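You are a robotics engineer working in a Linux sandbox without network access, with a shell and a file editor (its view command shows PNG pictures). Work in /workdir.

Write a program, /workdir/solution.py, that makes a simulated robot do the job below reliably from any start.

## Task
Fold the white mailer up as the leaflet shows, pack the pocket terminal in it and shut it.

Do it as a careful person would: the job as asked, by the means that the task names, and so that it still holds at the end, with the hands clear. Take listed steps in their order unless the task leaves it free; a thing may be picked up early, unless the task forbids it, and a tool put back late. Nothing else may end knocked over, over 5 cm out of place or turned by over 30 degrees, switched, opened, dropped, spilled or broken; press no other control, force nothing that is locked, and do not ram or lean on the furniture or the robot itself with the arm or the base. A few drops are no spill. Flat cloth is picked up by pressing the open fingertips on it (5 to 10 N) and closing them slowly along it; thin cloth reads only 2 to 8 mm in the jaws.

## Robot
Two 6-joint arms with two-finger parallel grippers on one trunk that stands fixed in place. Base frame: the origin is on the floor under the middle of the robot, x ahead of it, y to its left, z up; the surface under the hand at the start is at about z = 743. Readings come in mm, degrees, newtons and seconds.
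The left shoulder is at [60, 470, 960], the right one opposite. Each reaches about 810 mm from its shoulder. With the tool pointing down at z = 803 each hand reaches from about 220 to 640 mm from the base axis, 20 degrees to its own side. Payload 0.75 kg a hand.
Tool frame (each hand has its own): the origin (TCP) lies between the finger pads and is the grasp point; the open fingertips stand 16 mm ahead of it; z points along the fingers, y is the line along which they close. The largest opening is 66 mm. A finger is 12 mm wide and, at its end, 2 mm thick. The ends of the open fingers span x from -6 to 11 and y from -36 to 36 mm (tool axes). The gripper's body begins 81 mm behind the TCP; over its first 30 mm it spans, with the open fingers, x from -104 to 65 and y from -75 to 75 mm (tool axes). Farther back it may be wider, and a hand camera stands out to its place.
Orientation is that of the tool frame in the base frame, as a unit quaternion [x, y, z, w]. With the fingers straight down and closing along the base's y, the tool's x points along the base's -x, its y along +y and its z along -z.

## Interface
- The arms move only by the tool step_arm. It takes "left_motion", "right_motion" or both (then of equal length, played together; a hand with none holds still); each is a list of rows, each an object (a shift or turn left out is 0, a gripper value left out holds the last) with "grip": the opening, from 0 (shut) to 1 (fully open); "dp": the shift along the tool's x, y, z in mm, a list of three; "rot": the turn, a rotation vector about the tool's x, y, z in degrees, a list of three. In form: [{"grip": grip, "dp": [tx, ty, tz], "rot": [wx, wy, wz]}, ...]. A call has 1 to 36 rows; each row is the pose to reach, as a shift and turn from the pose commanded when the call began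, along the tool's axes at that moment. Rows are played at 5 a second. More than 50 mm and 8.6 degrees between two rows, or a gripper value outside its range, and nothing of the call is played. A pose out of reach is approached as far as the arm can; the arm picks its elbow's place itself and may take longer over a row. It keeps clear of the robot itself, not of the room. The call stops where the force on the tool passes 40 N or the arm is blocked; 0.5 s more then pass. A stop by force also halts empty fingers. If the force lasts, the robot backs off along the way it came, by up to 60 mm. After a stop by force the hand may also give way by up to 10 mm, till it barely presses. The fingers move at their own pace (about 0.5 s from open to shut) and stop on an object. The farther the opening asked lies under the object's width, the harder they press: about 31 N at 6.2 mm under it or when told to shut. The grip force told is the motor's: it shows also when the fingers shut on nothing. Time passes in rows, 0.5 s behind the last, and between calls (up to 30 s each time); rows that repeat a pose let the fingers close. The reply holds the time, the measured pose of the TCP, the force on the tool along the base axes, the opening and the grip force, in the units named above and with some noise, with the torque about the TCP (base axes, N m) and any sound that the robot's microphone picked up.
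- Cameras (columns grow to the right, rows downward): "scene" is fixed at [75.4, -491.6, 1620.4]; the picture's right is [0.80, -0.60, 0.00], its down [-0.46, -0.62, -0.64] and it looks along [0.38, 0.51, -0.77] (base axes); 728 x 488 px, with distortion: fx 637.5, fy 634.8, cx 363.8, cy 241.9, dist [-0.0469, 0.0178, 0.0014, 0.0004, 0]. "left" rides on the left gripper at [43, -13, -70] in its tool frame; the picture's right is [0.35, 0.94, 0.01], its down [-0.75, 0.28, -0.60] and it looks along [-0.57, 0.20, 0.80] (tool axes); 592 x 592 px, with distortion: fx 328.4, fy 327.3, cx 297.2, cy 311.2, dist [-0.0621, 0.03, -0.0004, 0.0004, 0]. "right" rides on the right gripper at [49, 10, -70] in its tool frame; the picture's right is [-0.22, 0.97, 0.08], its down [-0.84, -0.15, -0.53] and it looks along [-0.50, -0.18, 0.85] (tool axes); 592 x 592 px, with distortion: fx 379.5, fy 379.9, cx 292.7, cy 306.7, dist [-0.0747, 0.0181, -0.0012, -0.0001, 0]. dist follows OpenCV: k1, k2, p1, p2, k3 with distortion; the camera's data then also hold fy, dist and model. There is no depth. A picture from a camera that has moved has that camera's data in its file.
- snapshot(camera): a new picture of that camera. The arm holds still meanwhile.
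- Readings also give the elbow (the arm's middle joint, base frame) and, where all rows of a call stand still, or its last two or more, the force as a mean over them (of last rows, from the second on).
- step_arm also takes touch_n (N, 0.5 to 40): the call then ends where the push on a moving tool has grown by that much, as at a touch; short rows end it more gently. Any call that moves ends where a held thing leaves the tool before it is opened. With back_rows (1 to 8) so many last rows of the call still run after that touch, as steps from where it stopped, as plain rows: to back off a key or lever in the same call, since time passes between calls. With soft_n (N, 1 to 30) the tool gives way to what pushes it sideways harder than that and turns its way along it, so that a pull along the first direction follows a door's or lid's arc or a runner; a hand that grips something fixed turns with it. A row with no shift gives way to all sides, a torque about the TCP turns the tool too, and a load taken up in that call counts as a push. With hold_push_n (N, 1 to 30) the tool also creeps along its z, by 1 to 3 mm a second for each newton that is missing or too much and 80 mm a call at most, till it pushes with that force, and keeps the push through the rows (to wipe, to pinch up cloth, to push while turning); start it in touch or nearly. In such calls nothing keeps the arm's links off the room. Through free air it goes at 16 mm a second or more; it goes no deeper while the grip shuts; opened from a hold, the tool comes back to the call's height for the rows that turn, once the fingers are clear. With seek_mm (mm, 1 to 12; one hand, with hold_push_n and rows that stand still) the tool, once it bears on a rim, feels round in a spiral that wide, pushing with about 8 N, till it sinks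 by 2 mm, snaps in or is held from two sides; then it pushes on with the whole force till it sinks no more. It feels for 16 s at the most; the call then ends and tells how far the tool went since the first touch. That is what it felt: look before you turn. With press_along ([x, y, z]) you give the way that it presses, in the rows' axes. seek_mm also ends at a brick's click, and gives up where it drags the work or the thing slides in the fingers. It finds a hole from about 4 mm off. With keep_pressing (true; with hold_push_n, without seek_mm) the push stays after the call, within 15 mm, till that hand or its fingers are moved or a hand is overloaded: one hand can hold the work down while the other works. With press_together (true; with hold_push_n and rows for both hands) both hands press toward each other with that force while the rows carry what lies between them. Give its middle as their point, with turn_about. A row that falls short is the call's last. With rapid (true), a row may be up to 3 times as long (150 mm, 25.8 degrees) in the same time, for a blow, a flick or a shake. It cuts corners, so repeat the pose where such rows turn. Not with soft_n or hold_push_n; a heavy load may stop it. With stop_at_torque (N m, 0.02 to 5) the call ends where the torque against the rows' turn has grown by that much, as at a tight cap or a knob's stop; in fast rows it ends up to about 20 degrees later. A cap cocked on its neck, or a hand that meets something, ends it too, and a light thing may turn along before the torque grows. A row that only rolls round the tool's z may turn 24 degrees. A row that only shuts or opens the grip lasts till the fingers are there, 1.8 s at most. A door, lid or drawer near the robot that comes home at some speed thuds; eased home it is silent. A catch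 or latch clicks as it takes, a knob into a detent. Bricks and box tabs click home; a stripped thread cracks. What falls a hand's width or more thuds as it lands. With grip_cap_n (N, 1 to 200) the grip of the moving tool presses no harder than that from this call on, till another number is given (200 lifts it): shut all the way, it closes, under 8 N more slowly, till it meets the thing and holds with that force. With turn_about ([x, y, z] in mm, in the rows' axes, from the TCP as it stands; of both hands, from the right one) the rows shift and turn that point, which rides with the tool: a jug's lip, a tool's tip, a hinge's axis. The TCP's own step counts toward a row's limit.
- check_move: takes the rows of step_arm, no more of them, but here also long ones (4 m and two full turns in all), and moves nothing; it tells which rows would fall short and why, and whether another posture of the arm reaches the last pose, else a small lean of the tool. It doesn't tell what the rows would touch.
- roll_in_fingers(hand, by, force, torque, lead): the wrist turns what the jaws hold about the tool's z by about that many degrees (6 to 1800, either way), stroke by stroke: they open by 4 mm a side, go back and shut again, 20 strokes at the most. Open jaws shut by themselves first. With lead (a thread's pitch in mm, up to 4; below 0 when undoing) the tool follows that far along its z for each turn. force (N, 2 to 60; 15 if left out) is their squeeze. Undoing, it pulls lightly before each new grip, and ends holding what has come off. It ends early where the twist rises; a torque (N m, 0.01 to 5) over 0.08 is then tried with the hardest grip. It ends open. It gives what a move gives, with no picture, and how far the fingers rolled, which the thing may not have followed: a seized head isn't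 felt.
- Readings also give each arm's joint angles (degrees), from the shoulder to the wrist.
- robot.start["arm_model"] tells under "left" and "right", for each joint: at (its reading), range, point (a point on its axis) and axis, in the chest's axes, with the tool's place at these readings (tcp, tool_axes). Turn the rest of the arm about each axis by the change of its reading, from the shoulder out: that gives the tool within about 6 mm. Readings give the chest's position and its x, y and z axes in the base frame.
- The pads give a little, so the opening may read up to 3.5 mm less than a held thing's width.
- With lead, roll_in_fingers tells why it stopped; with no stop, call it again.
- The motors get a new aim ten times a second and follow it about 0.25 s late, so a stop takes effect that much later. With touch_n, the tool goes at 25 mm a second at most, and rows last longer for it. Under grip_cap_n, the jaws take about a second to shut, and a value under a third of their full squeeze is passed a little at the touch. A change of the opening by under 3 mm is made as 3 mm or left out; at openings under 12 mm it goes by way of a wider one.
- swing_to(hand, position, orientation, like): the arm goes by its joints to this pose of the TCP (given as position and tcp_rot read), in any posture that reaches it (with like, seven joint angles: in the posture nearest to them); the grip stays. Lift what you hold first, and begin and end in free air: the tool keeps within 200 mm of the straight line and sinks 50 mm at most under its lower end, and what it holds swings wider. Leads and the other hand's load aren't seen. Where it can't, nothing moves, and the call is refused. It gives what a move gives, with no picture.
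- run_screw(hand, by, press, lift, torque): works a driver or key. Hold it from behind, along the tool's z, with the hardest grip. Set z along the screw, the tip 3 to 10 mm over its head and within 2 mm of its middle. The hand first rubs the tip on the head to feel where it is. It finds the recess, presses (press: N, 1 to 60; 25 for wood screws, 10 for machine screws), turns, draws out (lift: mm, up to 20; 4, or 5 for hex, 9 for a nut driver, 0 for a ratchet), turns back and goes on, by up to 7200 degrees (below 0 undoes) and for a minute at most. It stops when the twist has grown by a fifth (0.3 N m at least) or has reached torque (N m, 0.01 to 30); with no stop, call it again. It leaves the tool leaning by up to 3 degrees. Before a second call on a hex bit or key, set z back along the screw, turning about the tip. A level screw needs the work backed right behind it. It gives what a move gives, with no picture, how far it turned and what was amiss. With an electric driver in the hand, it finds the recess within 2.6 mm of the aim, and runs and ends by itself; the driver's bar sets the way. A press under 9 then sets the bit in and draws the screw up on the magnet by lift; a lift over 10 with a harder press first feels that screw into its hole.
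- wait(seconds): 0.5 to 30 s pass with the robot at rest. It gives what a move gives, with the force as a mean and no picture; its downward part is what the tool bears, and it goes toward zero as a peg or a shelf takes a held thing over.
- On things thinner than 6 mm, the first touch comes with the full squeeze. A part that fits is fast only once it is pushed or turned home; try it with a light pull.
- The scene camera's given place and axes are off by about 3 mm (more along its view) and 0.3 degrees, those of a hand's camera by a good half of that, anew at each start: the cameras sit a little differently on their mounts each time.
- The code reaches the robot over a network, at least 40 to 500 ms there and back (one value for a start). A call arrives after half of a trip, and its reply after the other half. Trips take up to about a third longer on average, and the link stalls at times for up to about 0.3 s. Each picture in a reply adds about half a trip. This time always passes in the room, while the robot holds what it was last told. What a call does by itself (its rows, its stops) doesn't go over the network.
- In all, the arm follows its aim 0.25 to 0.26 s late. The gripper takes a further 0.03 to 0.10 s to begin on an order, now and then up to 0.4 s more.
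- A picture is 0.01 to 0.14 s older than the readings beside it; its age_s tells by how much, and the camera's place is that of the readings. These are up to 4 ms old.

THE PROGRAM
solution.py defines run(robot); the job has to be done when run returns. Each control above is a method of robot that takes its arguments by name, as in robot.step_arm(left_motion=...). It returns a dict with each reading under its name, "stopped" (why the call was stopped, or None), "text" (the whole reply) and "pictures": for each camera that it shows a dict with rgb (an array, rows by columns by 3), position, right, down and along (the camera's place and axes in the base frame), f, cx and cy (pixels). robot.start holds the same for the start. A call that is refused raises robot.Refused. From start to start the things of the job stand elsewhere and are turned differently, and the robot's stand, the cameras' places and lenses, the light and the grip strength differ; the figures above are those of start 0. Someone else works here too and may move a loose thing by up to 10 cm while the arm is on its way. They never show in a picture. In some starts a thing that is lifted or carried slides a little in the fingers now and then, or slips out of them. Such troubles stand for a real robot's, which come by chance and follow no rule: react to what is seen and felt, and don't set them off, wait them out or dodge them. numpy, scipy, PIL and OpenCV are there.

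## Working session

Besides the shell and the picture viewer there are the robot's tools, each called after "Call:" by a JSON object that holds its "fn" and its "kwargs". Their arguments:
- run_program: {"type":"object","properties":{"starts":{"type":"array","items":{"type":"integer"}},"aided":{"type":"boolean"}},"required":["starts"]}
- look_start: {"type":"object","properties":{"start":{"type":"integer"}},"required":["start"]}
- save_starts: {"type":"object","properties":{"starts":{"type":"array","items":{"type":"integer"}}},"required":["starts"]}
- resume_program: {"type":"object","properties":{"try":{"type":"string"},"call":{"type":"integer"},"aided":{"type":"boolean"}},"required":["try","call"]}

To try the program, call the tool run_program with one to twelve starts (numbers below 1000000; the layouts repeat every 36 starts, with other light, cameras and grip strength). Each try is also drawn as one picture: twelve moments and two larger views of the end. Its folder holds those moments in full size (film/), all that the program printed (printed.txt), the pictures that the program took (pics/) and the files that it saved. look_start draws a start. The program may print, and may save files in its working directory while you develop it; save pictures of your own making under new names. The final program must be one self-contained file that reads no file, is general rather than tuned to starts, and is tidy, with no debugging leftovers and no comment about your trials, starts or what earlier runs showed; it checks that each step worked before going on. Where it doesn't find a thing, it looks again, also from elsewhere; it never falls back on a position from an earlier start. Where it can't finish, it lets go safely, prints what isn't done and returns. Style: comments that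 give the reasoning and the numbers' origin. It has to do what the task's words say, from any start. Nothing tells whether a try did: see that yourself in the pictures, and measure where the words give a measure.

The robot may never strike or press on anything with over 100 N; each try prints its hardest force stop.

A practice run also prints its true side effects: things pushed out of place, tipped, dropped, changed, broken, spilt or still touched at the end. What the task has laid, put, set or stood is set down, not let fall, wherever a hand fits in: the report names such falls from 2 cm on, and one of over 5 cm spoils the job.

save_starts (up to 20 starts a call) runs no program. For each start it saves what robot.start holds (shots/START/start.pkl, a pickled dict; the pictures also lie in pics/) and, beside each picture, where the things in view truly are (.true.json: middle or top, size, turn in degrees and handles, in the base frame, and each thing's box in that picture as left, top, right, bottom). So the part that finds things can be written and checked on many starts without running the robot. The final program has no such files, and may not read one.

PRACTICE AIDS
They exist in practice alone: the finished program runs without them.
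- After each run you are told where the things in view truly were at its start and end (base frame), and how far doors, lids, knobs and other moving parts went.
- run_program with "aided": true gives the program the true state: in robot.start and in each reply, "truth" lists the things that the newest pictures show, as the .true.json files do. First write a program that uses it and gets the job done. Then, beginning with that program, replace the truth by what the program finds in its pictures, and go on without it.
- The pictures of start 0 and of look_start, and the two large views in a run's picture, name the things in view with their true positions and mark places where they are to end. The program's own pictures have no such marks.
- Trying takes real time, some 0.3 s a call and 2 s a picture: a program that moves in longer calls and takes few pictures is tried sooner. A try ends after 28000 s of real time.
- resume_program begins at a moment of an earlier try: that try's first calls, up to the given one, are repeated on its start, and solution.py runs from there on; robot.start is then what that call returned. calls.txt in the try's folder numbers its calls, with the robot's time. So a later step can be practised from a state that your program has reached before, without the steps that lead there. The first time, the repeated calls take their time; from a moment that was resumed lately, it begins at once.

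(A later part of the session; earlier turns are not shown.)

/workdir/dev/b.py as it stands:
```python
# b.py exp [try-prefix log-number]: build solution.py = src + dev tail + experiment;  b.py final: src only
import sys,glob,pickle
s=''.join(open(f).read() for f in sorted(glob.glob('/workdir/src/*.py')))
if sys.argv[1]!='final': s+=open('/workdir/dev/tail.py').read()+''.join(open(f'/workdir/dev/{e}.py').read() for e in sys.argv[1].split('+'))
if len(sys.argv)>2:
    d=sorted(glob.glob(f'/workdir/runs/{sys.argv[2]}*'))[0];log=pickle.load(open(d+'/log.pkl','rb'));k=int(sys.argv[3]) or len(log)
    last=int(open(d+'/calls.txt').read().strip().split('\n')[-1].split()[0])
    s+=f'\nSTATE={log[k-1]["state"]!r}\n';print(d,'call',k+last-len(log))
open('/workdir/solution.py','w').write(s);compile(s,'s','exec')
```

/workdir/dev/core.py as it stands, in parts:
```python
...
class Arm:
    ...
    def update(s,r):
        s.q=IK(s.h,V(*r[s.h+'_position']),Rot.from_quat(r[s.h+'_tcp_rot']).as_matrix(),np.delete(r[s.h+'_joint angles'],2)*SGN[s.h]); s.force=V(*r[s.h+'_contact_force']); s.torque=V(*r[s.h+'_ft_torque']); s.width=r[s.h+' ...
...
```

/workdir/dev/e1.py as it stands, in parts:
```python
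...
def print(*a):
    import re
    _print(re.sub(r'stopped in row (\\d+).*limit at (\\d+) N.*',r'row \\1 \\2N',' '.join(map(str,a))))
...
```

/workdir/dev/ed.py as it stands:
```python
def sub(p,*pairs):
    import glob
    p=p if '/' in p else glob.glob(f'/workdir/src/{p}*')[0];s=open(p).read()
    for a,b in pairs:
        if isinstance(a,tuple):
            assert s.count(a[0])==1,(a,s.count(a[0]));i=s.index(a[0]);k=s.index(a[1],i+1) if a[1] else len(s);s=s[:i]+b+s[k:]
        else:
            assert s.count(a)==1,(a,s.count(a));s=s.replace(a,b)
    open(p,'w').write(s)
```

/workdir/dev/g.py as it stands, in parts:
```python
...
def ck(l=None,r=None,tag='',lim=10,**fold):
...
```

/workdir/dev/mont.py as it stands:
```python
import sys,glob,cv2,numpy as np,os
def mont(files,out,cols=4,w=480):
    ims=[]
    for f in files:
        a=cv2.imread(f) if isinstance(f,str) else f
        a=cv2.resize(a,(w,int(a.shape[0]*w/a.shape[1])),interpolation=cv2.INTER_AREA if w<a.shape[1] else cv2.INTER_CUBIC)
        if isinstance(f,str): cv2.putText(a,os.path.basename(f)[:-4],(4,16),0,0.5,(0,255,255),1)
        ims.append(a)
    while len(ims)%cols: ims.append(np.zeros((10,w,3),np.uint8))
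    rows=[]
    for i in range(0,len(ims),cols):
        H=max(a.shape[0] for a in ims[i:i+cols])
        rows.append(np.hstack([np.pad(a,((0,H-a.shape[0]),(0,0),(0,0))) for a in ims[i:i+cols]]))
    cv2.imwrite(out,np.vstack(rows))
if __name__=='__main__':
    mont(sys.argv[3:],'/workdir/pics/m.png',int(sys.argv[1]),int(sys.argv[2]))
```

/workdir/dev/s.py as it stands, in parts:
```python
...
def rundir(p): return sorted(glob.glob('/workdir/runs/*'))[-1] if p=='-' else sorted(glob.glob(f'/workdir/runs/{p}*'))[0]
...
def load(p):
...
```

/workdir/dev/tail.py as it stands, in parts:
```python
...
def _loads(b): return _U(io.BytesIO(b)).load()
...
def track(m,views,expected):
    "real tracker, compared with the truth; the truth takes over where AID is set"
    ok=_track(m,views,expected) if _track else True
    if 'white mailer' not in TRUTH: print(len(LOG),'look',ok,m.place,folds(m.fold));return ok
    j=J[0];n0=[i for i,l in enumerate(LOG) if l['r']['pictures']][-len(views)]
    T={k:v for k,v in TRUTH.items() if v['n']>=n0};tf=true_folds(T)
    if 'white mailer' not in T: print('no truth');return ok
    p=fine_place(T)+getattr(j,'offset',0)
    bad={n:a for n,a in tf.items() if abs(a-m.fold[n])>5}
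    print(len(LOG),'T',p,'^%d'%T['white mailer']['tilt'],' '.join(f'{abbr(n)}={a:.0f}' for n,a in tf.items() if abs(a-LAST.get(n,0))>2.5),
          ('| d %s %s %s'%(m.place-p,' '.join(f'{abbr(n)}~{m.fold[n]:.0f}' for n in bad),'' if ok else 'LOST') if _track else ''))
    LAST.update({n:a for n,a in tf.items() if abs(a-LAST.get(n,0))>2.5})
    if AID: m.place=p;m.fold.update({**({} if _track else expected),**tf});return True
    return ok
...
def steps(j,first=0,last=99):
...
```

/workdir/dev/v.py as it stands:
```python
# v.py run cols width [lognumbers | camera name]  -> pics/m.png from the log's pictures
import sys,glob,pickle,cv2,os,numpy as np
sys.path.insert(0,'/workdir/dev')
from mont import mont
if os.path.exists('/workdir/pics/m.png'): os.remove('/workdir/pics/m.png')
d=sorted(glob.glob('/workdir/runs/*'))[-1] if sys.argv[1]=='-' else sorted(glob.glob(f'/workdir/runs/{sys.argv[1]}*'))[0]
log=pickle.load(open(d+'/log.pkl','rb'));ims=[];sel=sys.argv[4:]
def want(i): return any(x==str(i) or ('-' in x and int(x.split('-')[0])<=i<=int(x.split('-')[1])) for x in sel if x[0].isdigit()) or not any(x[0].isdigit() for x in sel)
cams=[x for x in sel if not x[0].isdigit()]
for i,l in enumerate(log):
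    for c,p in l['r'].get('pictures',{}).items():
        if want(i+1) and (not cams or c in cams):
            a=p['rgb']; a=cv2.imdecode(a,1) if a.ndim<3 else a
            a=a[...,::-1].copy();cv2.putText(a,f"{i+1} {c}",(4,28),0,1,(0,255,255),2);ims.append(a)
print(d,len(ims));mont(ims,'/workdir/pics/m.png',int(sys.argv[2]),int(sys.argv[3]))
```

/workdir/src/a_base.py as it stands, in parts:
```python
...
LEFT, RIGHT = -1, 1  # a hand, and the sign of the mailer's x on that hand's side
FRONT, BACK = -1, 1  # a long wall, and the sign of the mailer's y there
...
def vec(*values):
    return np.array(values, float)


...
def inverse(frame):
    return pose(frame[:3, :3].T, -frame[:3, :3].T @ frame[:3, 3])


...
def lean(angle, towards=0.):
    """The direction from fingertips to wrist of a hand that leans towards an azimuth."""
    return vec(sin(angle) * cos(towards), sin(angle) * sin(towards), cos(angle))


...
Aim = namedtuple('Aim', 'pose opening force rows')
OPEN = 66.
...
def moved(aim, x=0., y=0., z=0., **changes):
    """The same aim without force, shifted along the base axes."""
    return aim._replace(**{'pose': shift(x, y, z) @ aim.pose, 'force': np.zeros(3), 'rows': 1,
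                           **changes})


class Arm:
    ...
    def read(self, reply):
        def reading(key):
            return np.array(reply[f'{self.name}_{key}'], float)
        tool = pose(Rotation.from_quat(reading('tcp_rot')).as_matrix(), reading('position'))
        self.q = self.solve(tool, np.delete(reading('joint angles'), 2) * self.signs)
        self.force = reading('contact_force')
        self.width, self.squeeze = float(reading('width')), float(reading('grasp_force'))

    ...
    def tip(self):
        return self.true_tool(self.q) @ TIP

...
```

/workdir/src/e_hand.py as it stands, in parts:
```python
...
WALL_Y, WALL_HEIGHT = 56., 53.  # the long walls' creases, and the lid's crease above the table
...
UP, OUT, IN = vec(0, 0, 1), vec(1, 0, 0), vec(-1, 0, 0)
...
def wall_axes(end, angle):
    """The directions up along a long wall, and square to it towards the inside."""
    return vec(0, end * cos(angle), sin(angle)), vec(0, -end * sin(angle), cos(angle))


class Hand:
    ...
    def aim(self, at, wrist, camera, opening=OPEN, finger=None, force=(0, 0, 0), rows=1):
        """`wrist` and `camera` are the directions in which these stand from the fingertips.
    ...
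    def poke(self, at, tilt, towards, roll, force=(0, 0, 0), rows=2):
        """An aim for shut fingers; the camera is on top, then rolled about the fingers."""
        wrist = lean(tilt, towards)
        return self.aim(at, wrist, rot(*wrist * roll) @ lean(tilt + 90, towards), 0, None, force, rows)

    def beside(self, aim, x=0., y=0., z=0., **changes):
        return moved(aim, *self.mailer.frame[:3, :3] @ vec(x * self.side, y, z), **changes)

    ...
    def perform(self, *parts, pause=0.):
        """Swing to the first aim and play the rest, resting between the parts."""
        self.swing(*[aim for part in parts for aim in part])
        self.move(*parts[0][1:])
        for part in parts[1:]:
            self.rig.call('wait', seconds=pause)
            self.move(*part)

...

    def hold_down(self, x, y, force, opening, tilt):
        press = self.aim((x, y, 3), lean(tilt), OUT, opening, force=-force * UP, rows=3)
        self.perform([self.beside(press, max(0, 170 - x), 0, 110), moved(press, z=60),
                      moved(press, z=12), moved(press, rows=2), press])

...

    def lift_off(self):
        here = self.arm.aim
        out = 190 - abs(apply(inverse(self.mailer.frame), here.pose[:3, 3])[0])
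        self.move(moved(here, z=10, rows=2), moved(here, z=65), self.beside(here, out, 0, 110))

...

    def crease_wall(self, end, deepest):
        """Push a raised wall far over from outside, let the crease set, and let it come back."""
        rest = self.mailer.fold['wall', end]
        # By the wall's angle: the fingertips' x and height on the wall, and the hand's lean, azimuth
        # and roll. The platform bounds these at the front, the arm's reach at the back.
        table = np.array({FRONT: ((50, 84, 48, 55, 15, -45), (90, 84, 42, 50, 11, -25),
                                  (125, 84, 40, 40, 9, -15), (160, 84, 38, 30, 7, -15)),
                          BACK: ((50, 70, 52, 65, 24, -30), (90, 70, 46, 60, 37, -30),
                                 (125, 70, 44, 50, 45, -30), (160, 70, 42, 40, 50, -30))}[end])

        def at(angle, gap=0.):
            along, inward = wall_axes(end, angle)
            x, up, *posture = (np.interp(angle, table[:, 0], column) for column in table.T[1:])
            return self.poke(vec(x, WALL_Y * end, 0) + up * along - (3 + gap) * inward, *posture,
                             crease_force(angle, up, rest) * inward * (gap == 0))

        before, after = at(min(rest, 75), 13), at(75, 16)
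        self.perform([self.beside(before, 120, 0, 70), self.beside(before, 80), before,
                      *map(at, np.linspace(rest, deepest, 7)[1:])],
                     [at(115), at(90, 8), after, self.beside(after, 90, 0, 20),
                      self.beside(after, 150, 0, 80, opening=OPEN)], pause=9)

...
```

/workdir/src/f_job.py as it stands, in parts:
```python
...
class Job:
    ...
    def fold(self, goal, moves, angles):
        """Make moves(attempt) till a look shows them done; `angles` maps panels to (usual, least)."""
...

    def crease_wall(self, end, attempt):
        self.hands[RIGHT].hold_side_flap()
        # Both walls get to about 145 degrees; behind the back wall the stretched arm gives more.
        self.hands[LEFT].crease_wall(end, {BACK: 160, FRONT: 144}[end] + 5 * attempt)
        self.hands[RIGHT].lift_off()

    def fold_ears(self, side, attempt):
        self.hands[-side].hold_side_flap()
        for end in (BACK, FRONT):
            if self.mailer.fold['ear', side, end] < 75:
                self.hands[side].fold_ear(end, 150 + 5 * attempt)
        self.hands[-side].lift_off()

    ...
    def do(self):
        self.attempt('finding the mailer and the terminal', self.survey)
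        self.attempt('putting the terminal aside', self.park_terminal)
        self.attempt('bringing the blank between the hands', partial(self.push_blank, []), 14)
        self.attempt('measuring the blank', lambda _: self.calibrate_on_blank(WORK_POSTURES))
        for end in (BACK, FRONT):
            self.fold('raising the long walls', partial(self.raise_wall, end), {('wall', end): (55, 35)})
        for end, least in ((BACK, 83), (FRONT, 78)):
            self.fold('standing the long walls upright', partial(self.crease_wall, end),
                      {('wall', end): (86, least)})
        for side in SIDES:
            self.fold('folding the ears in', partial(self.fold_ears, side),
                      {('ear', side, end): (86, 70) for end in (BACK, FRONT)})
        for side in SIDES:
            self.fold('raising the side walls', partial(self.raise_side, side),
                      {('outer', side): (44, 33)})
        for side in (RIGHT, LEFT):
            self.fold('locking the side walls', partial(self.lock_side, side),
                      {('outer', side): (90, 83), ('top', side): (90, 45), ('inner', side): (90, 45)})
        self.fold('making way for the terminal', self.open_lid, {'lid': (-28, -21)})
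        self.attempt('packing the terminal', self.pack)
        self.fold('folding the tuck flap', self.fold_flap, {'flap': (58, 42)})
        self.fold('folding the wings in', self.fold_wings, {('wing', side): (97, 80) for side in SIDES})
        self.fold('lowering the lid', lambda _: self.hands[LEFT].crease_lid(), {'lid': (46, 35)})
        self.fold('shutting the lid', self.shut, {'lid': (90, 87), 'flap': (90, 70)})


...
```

Call:
{"fn": "run_program", "kwargs": {"starts": [0,1,13], "aided": true}}

```text
start 0: the program ran to its end; ended at 243 s after 147 calls; force stops 0; side effects: none; picture: runs/049_start0/film.png
truly, at the start (base frame, mm): white mailer middle [321.0, -31.0, 744.0], turned -92.0 degrees; pocket terminal middle [590.0, -297.0, 756.0], turned 93.0 degrees; white mailer inside top [325.0, -31.0, 745.0], turned -92.0 degrees; white mailer right inner wall middle [316.0, -209.0, 744.0], turned to 0.0 degrees (shut 90.0, open 0.0); white mailer right wall top middle [317.0, -181.0, 744.0], turned to 0.0 degrees (shut 90.0, open 0.0); white mailer left outer wall middle [325.0, 91.0, 744.0], turned to 0.0 degrees (shut 90.0, open 0.0); white mailer left back ear middle [405.0, 85.0, 744.0], turned to 0.0 degrees (shut 90.0, open 0.0); white mailer right outer wall middle [318.0, -153.0, 744.0], turned to 0.0 degrees (shut 90.0, open 0.0); white mailer left wall top middle [326.0, 120.0, 744.0], turned to 0.0 degrees (shut 90.0, open 0.0); white mailer back wall middle [404.0, -33.0, 744.0], turned to -0.0 degrees (shut 90.0, open 0.0); white mailer right back ear middle [399.0, -151.0, 744.0], turned to 0.0 degrees (shut 90.0, open 0.0); white mailer left inner wall middle [327.0, 147.0, 744.0], turned to 0.0 degrees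 (shut 90.0, open 0.0); white mailer left front ear middle [244.0, 89.0, 744.0], turned to -0.0 degrees (shut 90.0, open 0.0); white mailer front wall middle [240.0, -28.0, 744.0], turned to 0.0 degrees (shut 90.0, open 0.0); white mailer left lid wing middle [490.0, 71.0, 744.0], turned to 0.0 degrees (shut 90.0, open 0.0); white mailer right front ear middle [238.0, -146.0, 744.0], turned to -0.0 degrees (shut 90.0, open 0.0)
truly, at the end (base frame, mm): white mailer middle [341.0, 58.0, 744.0], turned -83.0 degrees; pocket terminal middle [590.0, -297.0, 756.0], turned 93.0 degrees; white mailer inside top [345.0, 58.0, 745.0], turned -83.0 degrees; white mailer left lid wing middle [434.0, 178.0, 840.0], turned to 1.5 degrees (shut 90.0, open 0.0); white mailer left back ear middle [389.0, 182.0, 767.0], turned to 11.0 degrees (shut 90.0, open 0.0); white mailer left wall top middle [321.0, 207.0, 744.0], turned to 1.2 degrees (shut 90.0, open 0.0); white mailer left inner wall middle [318.0, 234.0, 745.0], turned to 0.9 degrees (shut 90.0, open 0.0); white mailer left outer wall middle [325.0, 179.0, 744.0], turned to 0.0 degrees (shut 90.0, open 0.0); white mailer left front ear middle [256.0, 166.0, 764.0], turned to 0.5 degrees (shut 90.0, open 0.0); white mailer tuck flap middle [483.0, 76.0, 906.0], turned to 0.0 degrees (shut 90.0, open 0.0); white mailer lid middle [447.0, 72.0, 838.0], turned to 0.6 degrees (shut 90.0, open 0.0); white mailer right inner wall middle [364.0, -119.0, 744.0], turned to 0.4 degrees (shut 90.0, open 0.0); white mailer back wall middle [409.0, 67.0, 767.0], turned to 61.4 degrees (shut 90.0, open 0.0); white mailer right wall top middle [360.0, -91.0, 744.0], turned to -0.4 degrees (shut 90.0, open 0.0); white mailer front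 wall middle [271.0, 49.0, 765.0], turned to 55.0 degrees (shut 90.0, open 0.0); white mailer right lid wing middle [462.0, -34.0, 840.0], turned to 0.0 degrees (shut 90.0, open 0.0)
truly, parts that move: white mailer right inner wall turns from 90 (shut) to 0 (open) degrees: 0 at the start, 0 to 0.6 on the way, 0.4 at the end; white mailer right wall top turns from 90 (shut) to 0 (open) degrees: 0 at the start, -0.6 to 1.3 on the way, -0.4 at the end; white mailer left outer wall turns from 90 (shut) to 0 (open) degrees: 0 at the start, -4.3 to 0.4 on the way, 0 at the end; white mailer left back ear turns from 90 (shut) to 0 (open) degrees: 0 at the start, 0 to 15.2 on the way, 11 at the end; white mailer right outer wall turns from 90 (shut) to 0 (open) degrees: 0 at the start, 0 to 0.9 on the way, 0 at the end; white mailer left wall top turns from 90 (shut) to 0 (open) degrees: 0 at the start, 0 to 3.1 on the way, 1.2 at the end; white mailer back wall turns from 90 (shut) to 0 (open) degrees: -0 at the start, -0 to 114.4 on the way, 61.4 at the end; white mailer right back ear turns from 90 (shut) to 0 (open) degrees: 0 at the start, -1.3 to 0 on the way, -1.3 at the end
27 cal [319.3 -34.  -91.8] [-1.7 -3. ] 0.3 7
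35 T [344.3  42.  -90.4] ^0  
63 cal [346.5  42.8 -90.6] [ 0.5 -2.2] 0.5 20
79 T [358.5  52.8 -87.9] ^0 LBE=11 
94 T [357.5  54.8 -87.1] ^0 BW=46 RFE=13 
106 T [341.5  55.8 -82.8] ^0  
standing the long walls upright: a place is out of the left arm's reach
121 T [341.5  55.8 -82.7] ^0 FW=55 BW=61 
standing the long walls upright: a place is out of the left arm's reach
131 T [341.5  55.8 -82.7] ^0  
standing the long walls upright: a place is out of the left arm's reach
141 T [341.5  55.8 -82.7] ^0  
standing the long walls upright: a place is out of the left arm's reach
147 UNFINISHED standing the long walls upright
cpu 9

start 1: the program ran to its end; ended at 498 s after 235 calls; force stops 0; side effects: none; picture: runs/049_start1/film.png
truly, at the start (base frame, mm): white mailer middle [397.0, 310.0, 739.0], turned -84.0 degrees; pocket terminal middle [419.0, -98.0, 752.0], turned -144.0 degrees; white mailer inside top [401.0, 310.0, 740.0], turned -84.0 degrees; white mailer right front ear middle [329.0, 184.0, 739.0], turned to -0.0 degrees (shut 90.0, open 0.0); white mailer right inner wall middle [415.0, 132.0, 739.0], turned to 0.0 degrees (shut 90.0, open 0.0); white mailer right wall top middle [412.0, 160.0, 739.0], turned to 0.0 degrees (shut 90.0, open 0.0); white mailer right outer wall middle [409.0, 188.0, 739.0], turned to 0.0 degrees (shut 90.0, open 0.0); white mailer front wall middle [315.0, 301.0, 739.0], turned to 0.0 degrees (shut 90.0, open 0.0); white mailer right back ear middle [489.0, 201.0, 739.0], turned to 0.0 degrees (shut 90.0, open 0.0); white mailer left front ear middle [304.0, 418.0, 739.0], turned to -0.0 degrees (shut 90.0, open 0.0); white mailer left outer wall middle [384.0, 431.0, 739.0], turned to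 0.0 degrees (shut 90.0, open 0.0); white mailer left wall top middle [381.0, 459.0, 739.0], turned to 0.0 degrees (shut 90.0, open 0.0); white mailer left inner wall middle [378.0, 487.0, 739.0], turned to 0.0 degrees (shut 90.0, open 0.0); white mailer back wall middle [478.0, 318.0, 739.0], turned to -0.0 degrees (shut 90.0, open 0.0); white mailer left back ear middle [464.0, 435.0, 739.0], turned to 0.0 degrees (shut 90.0, open 0.0); white mailer right lid wing middle [572.0, 221.0, 739.0], turned to 0.0 degrees (shut 90.0, open 0.0)
truly, at the end (base frame, mm): white mailer middle [338.0, 53.0, 739.0], turned -84.0 degrees; pocket terminal middle [568.0, -202.0, 752.0], turned -89.0 degrees; white mailer inside top [342.0, 53.0, 740.0], turned -84.0 degrees; white mailer left lid wing middle [440.0, 171.0, 832.0], turned to 1.4 degrees (shut 90.0, open 0.0); white mailer right lid wing middle [462.0, -42.0, 832.0], turned to 0.0 degrees (shut 90.0, open 0.0); white mailer left back ear middle [377.0, 155.0, 773.0], turned to 79.3 degrees (shut 90.0, open 0.0); white mailer right back ear middle [420.0, -57.0, 760.0], turned to -1.2 degrees (shut 90.0, open 0.0); white mailer right front ear middle [282.0, -71.0, 761.0], turned to 12.9 degrees (shut 90.0, open 0.0); white mailer right wall top middle [354.0, -97.0, 739.0], turned to -0.5 degrees (shut 90.0, open 0.0); white mailer right inner wall middle [357.0, -125.0, 739.0], turned to 0.5 degrees (shut 90.0, open 0.0); white mailer left wall top middle [323.0, 202.0, 739.0], turned to 1.2 degrees (shut 90.0, open 0.0); white mailer left inner wall middle [320.0, 230.0, 740.0], turned to 0.8 degrees (shut 90.0, open 0.0); white mailer right outer wall middle [351.0, -69.0, 739.0], turned to 0.0 degrees (shut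 90.0, open 0.0); white mailer left outer wall middle [326.0, 174.0, 739.0], turned to 0.0 degrees (shut 90.0, open 0.0); white mailer left front ear middle [253.0, 162.0, 757.0], turned to -1.4 degrees (shut 90.0, open 0.0); white mailer lid middle [450.0, 64.0, 830.0], turned to 0.5 degrees (shut 90.0, open 0.0)
truly, parts that move: white mailer right front ear turns from 90 (shut) to 0 (open) degrees: -0 at the start, -0 to 16.6 on the way, 12.9 at the end; white mailer right inner wall turns from 90 (shut) to 0 (open) degrees: 0 at the start, 0 to 0.7 on the way, 0.5 at the end; white mailer right wall top turns from 90 (shut) to 0 (open) degrees: 0 at the start, -0.6 to 1.3 on the way, -0.5 at the end; white mailer right outer wall turns from 90 (shut) to 0 (open) degrees: 0 at the start, 0 to 1.1 on the way, 0 at the end; white mailer front wall turns from 90 (shut) to 0 (open) degrees: 0 at the start, 0 to 75 on the way, 46.9 at the end; white mailer right back ear turns from 90 (shut) to 0 (open) degrees: 0 at the start, -1.3 to 0 on the way, -1.2 at the end; white mailer left front ear turns from 90 (shut) to 0 (open) degrees: -0 at the start, -1.5 to 0.1 on the way, -1.4 at the end; white mailer left outer wall turns from 90 (shut) to 0 (open) degrees: 0 at the start, -5 to 0.5 on the way, 0 at the end
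27 cal [399.1 313.5 -84. ] [2.1 3.5] 1.8 7
43 T [399.1 313.5 -84.2] ^0  
52 T [300.1 221.5 -83.8] ^0  
61 T [320.1 180.5 -96.9] ^0  
66 T [320.1 180.5 -96.9] ^0  
75 T [337.1  96.5 -95.1] ^0  
84 T [344.1  66.5 -88.2] ^0  
112 cal [345.2  66.3 -88.2] [3.2 3.3] 1.3 20
128 T [358.2  54.3 -88.9] ^0 LBE=11 
143 T [357.2  53.3 -88.9] ^0 RFE=13 
155 T [342.2  56.3 -83.8] ^0  
standing the long walls upright: a place is out of the left arm's reach
170 T [342.2  56.3 -83.8] ^0 BW=62 
187 T [342.2  56.3 -83.8] ^0 LBE=79 
190 T [342.2  56.3 -83.8] ^0  
203 T [342.2  56.3 -84.1] ^0  
206 T [342.2  56.3 -84.1] ^0  
219 T [341.2  56.3 -84.1] ^0  
222 T [341.2  56.3 -84.1] ^0  
235 T [341.2  56.3 -84.1] ^0  
235 UNFINISHED folding the ears in
cpu 15

start 13: the program ran to its end; ended at 307 s after 184 calls; force stops 0; side effects: none; picture: runs/049_start13/film.png
truly, at the start (base frame, mm): white mailer middle [278.0, 50.0, 732.0], turned -106.0 degrees; pocket terminal middle [392.0, -216.0, 745.0], turned 18.0 degrees; white mailer inside top [282.0, 49.0, 733.0], turned -106.0 degrees; white mailer left back ear middle [388.0, 142.0, 732.0], turned to 0.0 degrees (shut 90.0, open 0.0); white mailer left outer wall middle [311.0, 168.0, 732.0], turned to 0.0 degrees (shut 90.0, open 0.0); white mailer left wall top middle [319.0, 195.0, 732.0], turned to 0.0 degrees (shut 90.0, open 0.0); white mailer left lid wing middle [466.0, 108.0, 732.0], turned to 0.0 degrees (shut 90.0, open 0.0); white mailer left inner wall middle [327.0, 222.0, 732.0], turned to 0.0 degrees (shut 90.0, open 0.0); white mailer back wall middle [357.0, 28.0, 732.0], turned to -0.0 degrees (shut 90.0, open 0.0); white mailer lid middle [435.0, 6.0, 732.0], turned to -0.0 degrees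 (shut 90.0, open 0.0); white mailer left front ear middle [233.0, 186.0, 732.0], turned to -0.0 degrees (shut 90.0, open 0.0); white mailer right lid wing middle [408.0, -98.0, 732.0], turned to 0.0 degrees (shut 90.0, open 0.0); white mailer right back ear middle [323.0, -85.0, 732.0], turned to 0.0 degrees (shut 90.0, open 0.0); white mailer tuck flap middle [509.0, -16.0, 732.0], turned to -0.0 degrees (shut 90.0, open 0.0); white mailer front wall middle [199.0, 73.0, 732.0], turned to 0.0 degrees (shut 90.0, open 0.0); white mailer right inner wall middle [229.0, -121.0, 732.0], turned to 0.0 degrees (shut 90.0, open 0.0)
truly, at the end (base frame, mm): white mailer middle [343.0, 57.0, 732.0], turned -83.0 degrees; pocket terminal middle [389.0, -348.0, 745.0], turned 89.0 degrees; white mailer inside top [347.0, 58.0, 733.0], turned -83.0 degrees; white mailer left lid wing middle [435.0, 176.0, 829.0], turned to 1.5 degrees (shut 90.0, open 0.0); white mailer left back ear middle [391.0, 182.0, 756.0], turned to 10.7 degrees (shut 90.0, open 0.0); white mailer left wall top middle [324.0, 206.0, 732.0], turned to 1.1 degrees (shut 90.0, open 0.0); white mailer left inner wall middle [320.0, 234.0, 733.0], turned to 0.9 degrees (shut 90.0, open 0.0); white mailer left outer wall middle [327.0, 178.0, 732.0], turned to 0.0 degrees (shut 90.0, open 0.0); white mailer left front ear middle [258.0, 165.0, 752.0], turned to 0.0 degrees (shut 90.0, open 0.0); white mailer tuck flap middle [484.0, 75.0, 895.0], turned to 0.0 degrees (shut 90.0, open 0.0); white mailer lid middle [448.0, 70.0, 826.0], turned to 0.6 degrees (shut 90.0, open 0.0); white mailer right inner wall middle [365.0, -120.0, 732.0], turned to 0.3 degrees (shut 90.0, open 0.0); white mailer back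 wall middle [410.0, 66.0, 755.0], turned to 61.5 degrees (shut 90.0, open 0.0); white mailer right wall top middle [361.0, -92.0, 732.0], turned to -0.3 degrees (shut 90.0, open 0.0); white mailer front wall middle [272.0, 48.0, 753.0], turned to 55.3 degrees (shut 90.0, open 0.0); white mailer right lid wing middle [462.0, -35.0, 828.0], turned to 0.0 degrees (shut 90.0, open 0.0)
truly, parts that move: white mailer left back ear turns from 90 (shut) to 0 (open) degrees: 0 at the start, 0 to 14.5 on the way, 10.7 at the end; white mailer left outer wall turns from 90 (shut) to 0 (open) degrees: 0 at the start, -4.3 to 0.5 on the way, 0 at the end; white mailer left wall top turns from 90 (shut) to 0 (open) degrees: 0 at the start, 0 to 3.1 on the way, 1.1 at the end; white mailer left lid wing turns from 90 (shut) to 0 (open) degrees: 0 at the start, -1.3 to 1.5 on the way, 1.5 at the end; white mailer left inner wall turns from 90 (shut) to 0 (open) degrees: 0 at the start, 0 to 0.9 on the way, 0.9 at the end; white mailer back wall turns from 90 (shut) to 0 (open) degrees: -0 at the start, -0 to 114.6 on the way, 61.5 at the end; white mailer lid turns from 90 (shut) to 0 (open) degrees: -0 at the start, -0.5 to 0.6 on the way, 0.6 at the end; white mailer left front ear turns from 90 (shut) to 0 (open) degrees: -0 at the start, -0 to -0 on the way, 0 at the end
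27 cal [ 282.1   51.9 -105.8] [4.1 1.9] -1.0 7
43 T [ 282.1   51.9 -105.8] ^0  
bringing the blank between the hands: the right arm has no posture for the push
48 T [ 282.1   51.9 -105.8] ^0  
57 T [296.1  86.9 -99.8] ^0  
bringing the blank between the hands: the left arm has no posture for the push
63 T [296.1  86.9 -99.8] ^0  
72 T [291.1  54.9 -91.8] ^0  
100 cal [291.7  54.2 -91.8] [4.7 1.2] -1.0 20
116 T [362.7  55.2 -88.1] ^0 LBE=11 
131 T [363.7  55.2 -88.2] ^0 BW=46 RFE=12 
143 T [346.7  58.2 -83. ] ^0  
standing the long walls upright: a place is out of the left arm's reach
158 T [346.7  58.2 -83.1] ^0 FW=55 BW=62 
standing the long walls upright: a place is out of the left arm's reach
168 T [346.7  58.2 -83.1] ^0  
standing the long walls upright: a place is out of the left arm's reach
178 T [347.7  58.2 -83.1] ^0  
standing the long walls upright: a place is out of the left arm's reach
184 UNFINISHED standing the long walls upright
cpu 14
```

```bash
cd /workdir/dev && cat > l.py <<'E'
# l.py run from to : readings of logged calls in the mailer's frame
exec(open('s.py').read())
log=pickle.load(open(rundir(sys.argv[1])+'/log.pkl','rb'))
for i in range(int(sys.argv[2])-1,min(len(log),int(sys.argv[3]))):
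    l=log[i]
    if l['control']=='snapshot' or 'view' in l['where']: continue
    j=_loads(l['state']);B=inverse(j.mailer.frame);o=[]
    for a in j.rig.arms.values(): o+=[a.name[0].upper(),np.round((B@a.aim.pose)[:3,3]).astype(int),'e',(B@a.tip())[:3,3]-(B@a.aim.pose)[:3,3],'F',np.round(B[:3,:3]@a.force).astype(int),'w%.0f'%a.width]
    print(i+1,l['control'][:4],[w for w in l['where'] if w not in('move','call','turn_joints','step','attempt','perform','swing')][-1],*o,'STOP'*bool(l['r']['stopped']))
E
python l.py 049_start13 132 139; python l.py 048_start13 111 118; python v.py 049_start13 3 520 127-143
```

```text
132 swin hold_down L [-154   13  167] e [0.3 0.1 1.1] F [ 1  1 -1] w66 R [154  15 167] e [ 16.8 -14.7 -56.1] F [-2  0  2] w66 
133 step hold_down L [-154   13  167] e [0.3 0.1 1.2] F [ 1  1 -1] w66 R [162   0   3] e [0.4 0.4 1.7] F [ 5 -3 28] w66 
134 swin crease_wall L [-154   13  167] e [-38.5  90.3 -72. ] F [ 0 -2  0] w66 R [162   0   3] e [0.4 0.4 1.7] F [ 7 -5 32] w66 
135 step crease_wall L [-70  18  17] e [-7.9 12.9  1.3] F [1 9 3] w0 R [162   0   3] e [-0.8 -0.5  1.7] F [ 4 -1 27] w66 
136 wait crease_wall L [-70  18  17] e [-8.4 11.2  0.5] F [1 6 1] w0 R [162   0   3] e [-0.8 -0.5  1.7] F [ 3 -4 27] w66 
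137 step crease_wall L [-220   87  122] e [-2.3 -0.4 -0.8] F [ 0  3 -1] w66 R [162   0   3] e [-0.9 -0.5  1.7] F [ 5 -1 28] w66 
138 step lift_off L [-220   87  122] e [-2.3 -1.5 -0.7] F [ 1  3 -2] w66 R [190   0 113] e [-0.6 -0.7 -1.7] F [-2  2 -1] w66 
111 swin hold_down L [-153   14  167] e [0.  0.4 1.6] F [ 1  1 -1] w66 R [155  15 167] e [ 15.7 -15.9 -56.3] F [-2  1  1] w66 
112 step hold_down L [-153   14  167] e [0.  0.4 1.6] F [ 0  2 -1] w66 R [162   0   3] e [-0.2 -0.1  2. ] F [ 5 -5 29] w65 
113 swin crease_wall L [-153   14  167] e [-39.8  91.8 -73.6] F [ 0 -3  1] w66 R [162   0   3] e [-0.2 -0.   2.1] F [ 6 -5 30] w65 
114 step crease_wall L [-70  18  17] e [-2.6  6.5  9.1] F [-2  3 13] w0 R [162   0   3] e [-0.7 -0.1  2.1] F [ 2  0 25] w66 
115 wait crease_wall L [-70  18  17] e [-2.6  4.5  5.9] F [0 3 5] w0 R [162   0   3] e [-0.7 -0.1  2.1] F [ 3 -2 28] w66 
116 step crease_wall L [-220   87  120] e [-1.5  1.7 -2.2] F [ 0  3 -2] w66 R [162   0   3] e [-0.7 -0.1  2.2] F [ 5 -1 27] w66 
117 step lift_off L [-220   87  120] e [-1.7  0.8 -2.2] F [ 1  2 -1] w66 R [190   0 113] e [ 0.6 -2.  -2.1] F [-2  2 -1] w66 
/workdir/runs/049_start13 6
```

View /workdir/pics/m.png

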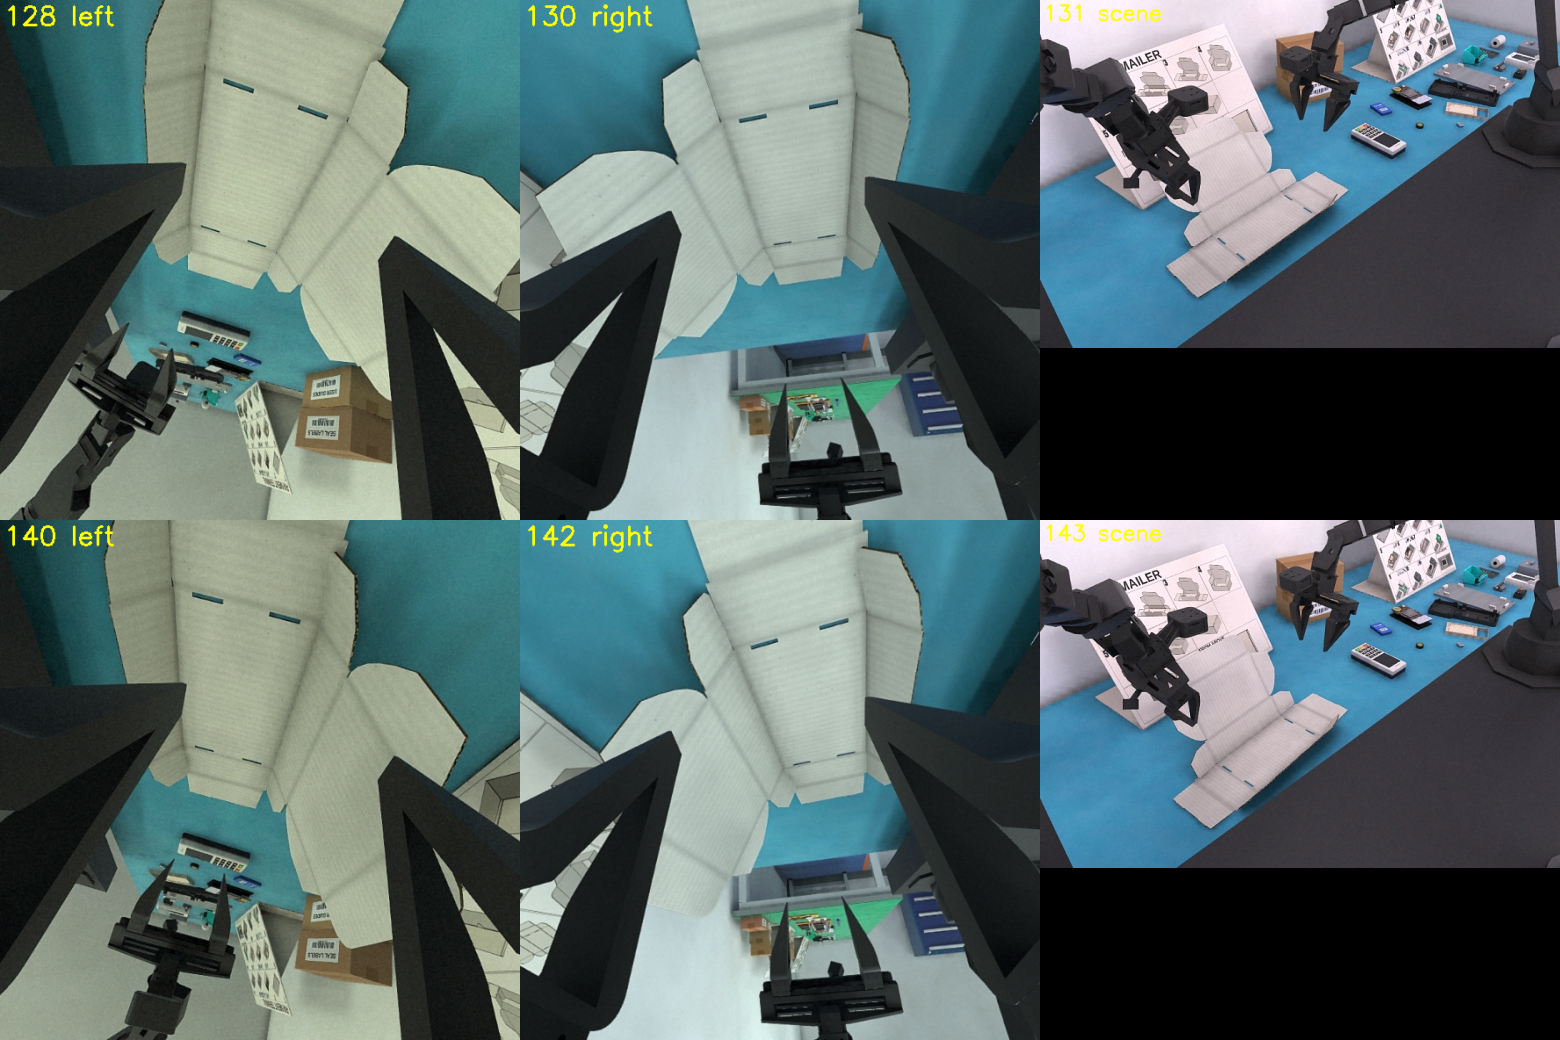

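```bash
cd /workdir/dev; cat > t6.py <<'E'
from g import *
h=j.hands[-1];r=j.hands[1];a=h.arm;j.mailer.table=732;j.mailer.place=vec(355,55,-88)
def at(end,angle,x,up,tilt,tow,roll,gap=0):
    along,inward=wall_axes(end,angle)
    return h.poke(vec(x,WALL_Y*end,0)+up*along-(3+gap)*inward,tilt,tow,roll)
for H in (r.aim((10,28,3),lean(35,-15),lean(125,-15),20),):
  for P in ((47,40,46,52,15,-40,13),(90,40,44,50,5,-15),(125,40,42,45,0,0),(148,40,40,42,0,0)):
    ck(at(FRONT,*P),H,P[0],lim=14,FW=P[0],BW=60)
j.mailer.place=vec(380,50,-90)
for P in ((47,70,58,65,27,-30,13),(80,70,80,60,38,-30),(100,70,76,57,42,-30),(120,70,62,51,45,-30),(140,70,47,45,48,-30),(152,70,42,40,50,-30)):
    ck(at(BACK,*P),None,P[0],BW=P[0],FW=86)
E
python t6.py
```

```text
47 L[ -42   35  126 -104   45  116] t+1/FW=1 f+1/FW=-8 f+1/LFE=-2 c+1/LFE=9 f-1/FW=-0 cam/LFE=13 R[ 53  50  81  39  21 -57] t+1/B=1 t+1/table=0 t-1/B=1 t-1/table=0 rail/L=3 rail/RLW=4
90 L[ -41   30  126 -106   39  134] t+1/FW=-2 f+1/FW=-3 t-1/FW=1 cam/LFE=10 R[ 53  50  81  39  21 -57] t+1/B=1 t+1/table=0 t-1/B=1 t-1/table=0 rail/FW=9 rail/L=3 rail/RLW=4
125 L[ -42   30  123 -102   32  141] t+1/FW=0 f+1/FW=-3 R[ 53  50  81  39  21 -57] t+1/B=1 t+1/table=0 f+1/FW=-0 c+1/FW=5 t-1/B=1 t-1/table=0 rail/L=3 rail/RLW=4 cam/FW=2 cam/RFE=0
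148 L[-41  32 119 -96  29 135] t+1/FW=1 f+1/FW=1 t-1/FW=1 R[ 53  50  81  39  21 -57] t+1/B=1 t+1/table=0 f+1/FW=-2 t-1/B=1 t-1/table=0 rail/L=3 rail/RLW=4 cam/FW=13 cam/RFE=8 l.d405/r.d405=20
47 L[-19  66  58 -65  82  94] f-1/L=-0 f-1/LLW=-14 c-1/LLW=-8 rail/LLW=-2 motor/LLW=4
80 L[-22  58  61 -56  88  93] t-1/L=1 t-1/LLW=1 f-1/L=0 f-1/LLW=-1 c-1/LLW=5
100 L[-24  54  67 -53  86  96] t-1/L=2
120 L[-27  53  72 -48  81  98] t-1/L=1
140 L[-29  53  73 -43  77  98]
152 L[-31  52  73 -39  74  97]
```

```bash
cd /workdir/dev && cat > e1.py <<'E'
from ed import sub
sub('e',(('''        table = np.array({FRONT: ((50''','''
        def at(angle, gap=0.):'''),'''        table = np.array({FRONT: ((50, 40, 48, 50, 8, -40), (90, 40, 44, 50, 3, -15),
                                  (125, 40, 42, 45, 0, 0), (160, 40, 40, 42, 0, 0)),
                          BACK: ((50, 70, 58, 65, 27, -30), (80, 70, 80, 60, 38, -30),
                                 (100, 70, 76, 57, 42, -30), (120, 70, 64, 51, 45, -30),
                                 (140, 70, 49, 45, 48, -30), (160, 70, 42, 40, 50, -30))}[end])
'''),("np.linspace(rest, deepest, 7)[1:]","np.linspace(rest, deepest, 9)[1:]"),
 ("the camera is on top, then rolled","the camera is underneath, then rolled"),
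 (("    def hold_down(","    def lift_off"),'''    def hold_down(self, x, y, force, opening, wrist):
        press = self.aim((x, y, 3), wrist, wrist - UP, opening, force=-force * UP, rows=3)
        self.perform([self.beside(press, max(0, 170 - x), 0, 110), moved(press, z=60),
                      moved(press, z=12), moved(press, rows=2), press])

    def hold_floor(self):
        """Press on the floor hard enough that the other hand's 16 N on an ear don't shift it."""
        self.hold_down(30, max(0, 272 - self.mailer.place[0]), 18, 30, lean(20))

    def hold_behind_front_wall(self):
        """Press nearly in line with the push on the front wall, so that it can't turn the mailer."""
        self.hold_down(16, 28, 18, 20, lean(31, -10))

    def hold_side_flap(self):
        """Press on the flat inner wall; the spread fingers keep the mailer from turning."""
        self.hold_down(162, 0, 26, OPEN, lean(25))

'''))
sub('f',(("    def crease_wall(","    def fold_ears"),'''    def crease_wall(self, end, attempt):
        holder = self.hands[RIGHT]
        if end == FRONT:
            holder.hold_behind_front_wall()
        else:  # the lid sweeps over the whole floor
            holder.hold_side_flap()
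        # Both walls get to about 145 degrees; behind the back wall the stretched arm gives more.
        self.hands[LEFT].crease_wall(end, {BACK: 158, FRONT: 146}[end] + 5 * attempt)
        holder.lift_off()

'''),("((BACK, 83), (FRONT, 78))","((FRONT, 78), (BACK, 83))"))
sub('/workdir/dev/tail.py',("    if AID: m.place=p;m.fold.update({**({} if _track else expected),**tf});return True","    if AID: m.place=p;m.fold.update({**({} if _track else expected),**tf});return True"))
E
python e1.py; cat > x.py <<'E'
AID=True
def main(j): steps(j,6)
E
python b.py x 049_start13 131
```

```text
/workdir/runs/049_start13 call 131
```

Call:
{"fn": "resume_program", "kwargs": {"try": "049_start13", "call": 131, "aided": true}}

```text
start 13: the program ran to its end; ended at 570 s after 173 calls; force stops 3, the hardest at 72 N; side effects: none; picture: runs/050_start13/film.png
truly, at the start (base frame, mm): white mailer middle [278.0, 50.0, 732.0], turned -106.0 degrees; pocket terminal middle [392.0, -216.0, 745.0], turned 18.0 degrees; white mailer inside top [282.0, 49.0, 733.0], turned -106.0 degrees; white mailer left back ear middle [388.0, 142.0, 732.0], turned to 0.0 degrees (shut 90.0, open 0.0); white mailer left outer wall middle [311.0, 168.0, 732.0], turned to 0.0 degrees (shut 90.0, open 0.0); white mailer left wall top middle [319.0, 195.0, 732.0], turned to 0.0 degrees (shut 90.0, open 0.0); white mailer left lid wing middle [466.0, 108.0, 732.0], turned to 0.0 degrees (shut 90.0, open 0.0); white mailer left inner wall middle [327.0, 222.0, 732.0], turned to 0.0 degrees (shut 90.0, open 0.0); white mailer back wall middle [357.0, 28.0, 732.0], turned to -0.0 degrees (shut 90.0, open 0.0); white mailer lid middle [435.0, 6.0, 732.0], turned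 to -0.0 degrees (shut 90.0, open 0.0); white mailer left front ear middle [233.0, 186.0, 732.0], turned to -0.0 degrees (shut 90.0, open 0.0); white mailer right lid wing middle [408.0, -98.0, 732.0], turned to 0.0 degrees (shut 90.0, open 0.0); white mailer right back ear middle [323.0, -85.0, 732.0], turned to 0.0 degrees (shut 90.0, open 0.0); white mailer tuck flap middle [509.0, -16.0, 732.0], turned to -0.0 degrees (shut 90.0, open 0.0); white mailer front wall middle [199.0, 73.0, 732.0], turned to 0.0 degrees (shut 90.0, open 0.0); white mailer right inner wall middle [229.0, -121.0, 732.0], turned to 0.0 degrees (shut 90.0, open 0.0)
truly, at the end (base frame, mm): white mailer middle [372.0, 54.0, 732.0], turned -87.0 degrees; pocket terminal middle [389.0, -348.0, 745.0], turned 89.0 degrees; white mailer inside top [376.0, 55.0, 733.0], turned -87.0 degrees; white mailer left lid wing middle [440.0, 165.0, 840.0], turned to 1.0 degrees (shut 90.0, open 0.0); white mailer right lid wing middle [454.0, -48.0, 840.0], turned to -1.3 degrees (shut 90.0, open 0.0); white mailer right front ear middle [328.0, -46.0, 766.0], turned to 79.8 degrees (shut 90.0, open 0.0); white mailer left inner wall middle [362.0, 227.0, 749.0], turned to -0.3 degrees (shut 90.0, open 0.0); white mailer left back ear middle [403.0, 151.0, 760.0], turned to 86.8 degrees (shut 90.0, open 0.0); white mailer right back ear middle [414.0, -35.0, 760.0], turned to 94.4 degrees (shut 90.0, open 0.0); white mailer tuck flap middle [460.0, 60.0, 914.0], turned to -0.0 degrees (shut 90.0, open 0.0); white mailer right wall top middle [381.0, -96.0, 733.0], turned to 0.6 degrees (shut 90.0, open 0.0); white mailer right inner wall middle [383.0, -123.0, 734.0], turned to 0.6 degrees (shut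 90.0, open 0.0); white mailer left wall top middle [364.0, 204.0, 734.0], turned to 32.3 degrees (shut 90.0, open 0.0); white mailer right outer wall middle [379.0, -67.0, 733.0], turned to 0.7 degrees (shut 90.0, open 0.0); white mailer left front ear middle [295.0, 168.0, 752.0], turned to -1.3 degrees (shut 90.0, open 0.0); white mailer left outer wall middle [365.0, 176.0, 732.0], turned to 0.6 degrees (shut 90.0, open 0.0)
truly, parts that move: white mailer left back ear turns from 90 (shut) to 0 (open) degrees: 0 at the start, -33.1 to 146.9 on the way, 86.8 at the end; white mailer left outer wall turns from 90 (shut) to 0 (open) degrees: 0 at the start, -0.3 to 2 on the way, 0.6 at the end; white mailer left wall top turns from 90 (shut) to 0 (open) degrees: 0 at the start, -0.8 to 58.6 on the way, 32.3 at the end; white mailer left lid wing turns from 90 (shut) to 0 (open) degrees: 0 at the start, -1.1 to 1.1 on the way, 1 at the end; white mailer left inner wall turns from 90 (shut) to 0 (open) degrees: 0 at the start, -0.7 to 14.4 on the way, -0.3 at the end; white mailer back wall turns from 90 (shut) to 0 (open) degrees: -0 at the start, -0 to 154 on the way, 79.2 at the end; white mailer lid turns from 90 (shut) to 0 (open) degrees: -0 at the start, -0.5 to 0.7 on the way, -0.2 at the end; white mailer left front ear turns from 90 (shut) to 0 (open) degrees: -0 at the start, -1.3 to -0 on the way, -1.3 at the end
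standing the long walls upright: the left arm was stopped: row 5 72N
19 T [363.7  55.2 -88.1] ^0 LBE=11 RFE=12 
31 T [356.7  57.2 -86. ] ^0 LBE=-11 RBE=-14 
50 T [356.7  57.2 -86. ] ^0 LBE=87 
  !! 53 ['stopped (left hand): the force on the tool passed its limit at 43 N (the readings are from after the stop); the commanded pose is now the measured one']
folding the ears in: the right arm was stopped: stopped (left hand): the force on the tool passed its limit at 43 N (the readings are from after the stop); the commanded pose is now the measured one
62 T [356.7  57.2 -86. ] ^0 FW=50 BW=77 
folding the ears in: the right arm was stopped: row 3 47N
78 T [356.7  57.2 -86. ] ^0  
95 T [356.7  57.2 -86. ] ^0 RFE=85 RBE=95 
110 T [373.7  57.2 -85.2] ^0 RFE=80 
115 T [373.7  57.2 -85.2] ^0  
131 T [378.7  58.2 -87.1] ^0 LWT=32 
136 T [378.7  58.2 -87.1] ^0  
152 T [377.7  56.2 -87.1] ^0  
157 T [377.7  56.2 -87.1] ^0  
173 T [376.7  55.2 -86.8] ^0  
173 UNFINISHED raising the side walls
cpu 3
```

```bash
cd /workdir/dev && python l.py 050 1 8; python l.py 050 51 54;  python l.py 050 63 67; cat > t6.py <<'E'
from g import *
import g
log=pickle.load(open(rundir('050')+'/log.pkl','rb'))
from s import _loads
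for i in (4,53,66):
    k=_loads(log[i-1]['state']);j.mailer.place=k.mailer.place;j.mailer.table=k.mailer.table
    ck(*[Aim(a.tip(),round(a.width),0,1) for a in k.rig.arms.values()],i,lim=20,FW=55,BW=46 if i<10 else 80)
E
python t6.py
```

```text
1 swin hold_down L [-154   15  167] e [0.2 0.2 1.5] F [ 0  1 -1] w66 R [154  15 167] e [ 17.   12.3 -56.2] F [-1  1  1] w66 
2 step hold_down L [-154   15  167] e [0.1 0.3 1.6] F [ 0  2 -1] w66 R [16 28  3] e [-1.9  0.1  2.6] F [ 4 -2 19] w20 
3 swin crease_wall L [-154   15  167] e [  -7.3 -120.7 -115.9] F [0 1 1] w66 R [16 28  3] e [-2.   0.2  2.6] F [ 4 -2 20] w20 
4 step crease_wall L [-40 -24  25] e [-93.  -82.9 -19.7] F [ 0 -2  0] w0 R [16 28  3] e [-2.   0.1  2.8] F [ 0 -2  5] w20 STOP
5 step withdraw L [-133 -107    6] e [ 2.8 -8.6  5.5] F [-7 -9 12] w21 R [16 28  3] e [-1.9  0.   2.8] F [0 0 3] w20 
6 step withdraw L [-179 -100   58] e [1.  3.1 3.7] F [ 1  1 -2] w24 R [16 28  3] e [-1.9 -0.2  2.9] F [2 0 4] w20 
7 step withdraw L [-229 -100  108] e [0.7 2.1 1.5] F [ 0  1 -2] w24 R [16 28  3] e [-2.  -0.2  2.9] F [ 2 -1  6] w20 
8 step withdraw L [-299 -100  148] e [1.3 1.  2.2] F [ 0  0 -2] w24 R [16 28  3] e [-2.  -0.2  2.9] F [1 0 5] w20 
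51 swin hold_down L [-154   20  167] e [-16.9 -21.  -56.1] F [-1 -1  0] w66 R [154  10 167] e [ 0.5 -0.9 -1.1] F [ 2 -3  1] w66 
52 step hold_down L [-162    0    3] e [-0.  -1.4  1.7] F [-6 -7 35] w66 R [154  10 167] e [ 0.5 -0.9 -1.1] F [ 2 -2 -1] w66 
53 swin park L [-162    0    3] e [ 0.1 -1.5  2.1] F [-2 -1  7] w66 R [154  10 167] e [326.4  59.1 154.3] F [-1  0  0] w66 STOP
54 step withdraw L [-162    0    3] e [ 5.6  6.7 11.8] F [-1  0 -2] w66 R [480  69 322] e [0. 0. 0.] F [0 0 0] w66 
63 swin hold_down L [-154   20  167] e [-16.7 -21.  -56.4] F [ 0 -1  1] w66 R [154  10 167] e [-1.4 -0.3 -0.6] F [ 2 -2 -1] w66 
64 step hold_down L [-162    0    3] e [ 0.1 -1.4  1.7] F [-7 -6 36] w65 R [154  10 167] e [-1.3 -0.3 -0.6] F [ 1 -1 -1] w66 
65 swin fold_ear L [-162    0    3] e [ 0.2 -1.5  1.7] F [-7 -7 37] w65 R [154  10 167] e [ 66.   73.2 -61.1] F [0 0 0] w66 
66 step fold_ear L [-162    0    3] e [ 0.1 -1.8  2.1] F [-2 -1  7] w65 R [62 40 30] e [145.2  46.7  49.6] F [-1  2 -2] w0 STOP
67 step withdraw L [-162    0    3] e [ 5.7  5.8 12.1] F [ 0 -1 -1] w66 R [208  87  80] e [ 0.  -0.5 -0.3] F [ 0  2 -3] w0 
4 L[ -29   35  140 -109   50  134] t+1/table=1 rail/table=10 cam/table=19 rail/plat=10 R[ 52  52  75  31  30 -54] t-1/B=1 rail/L=16 rail/RLW=13
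53 L[-30  27 127 -62  24 113] R[  0 -12 108  18  55 -57]
66 L[-30  27 127 -62  24 113] R[ 26  31 116 109  35 129]
```

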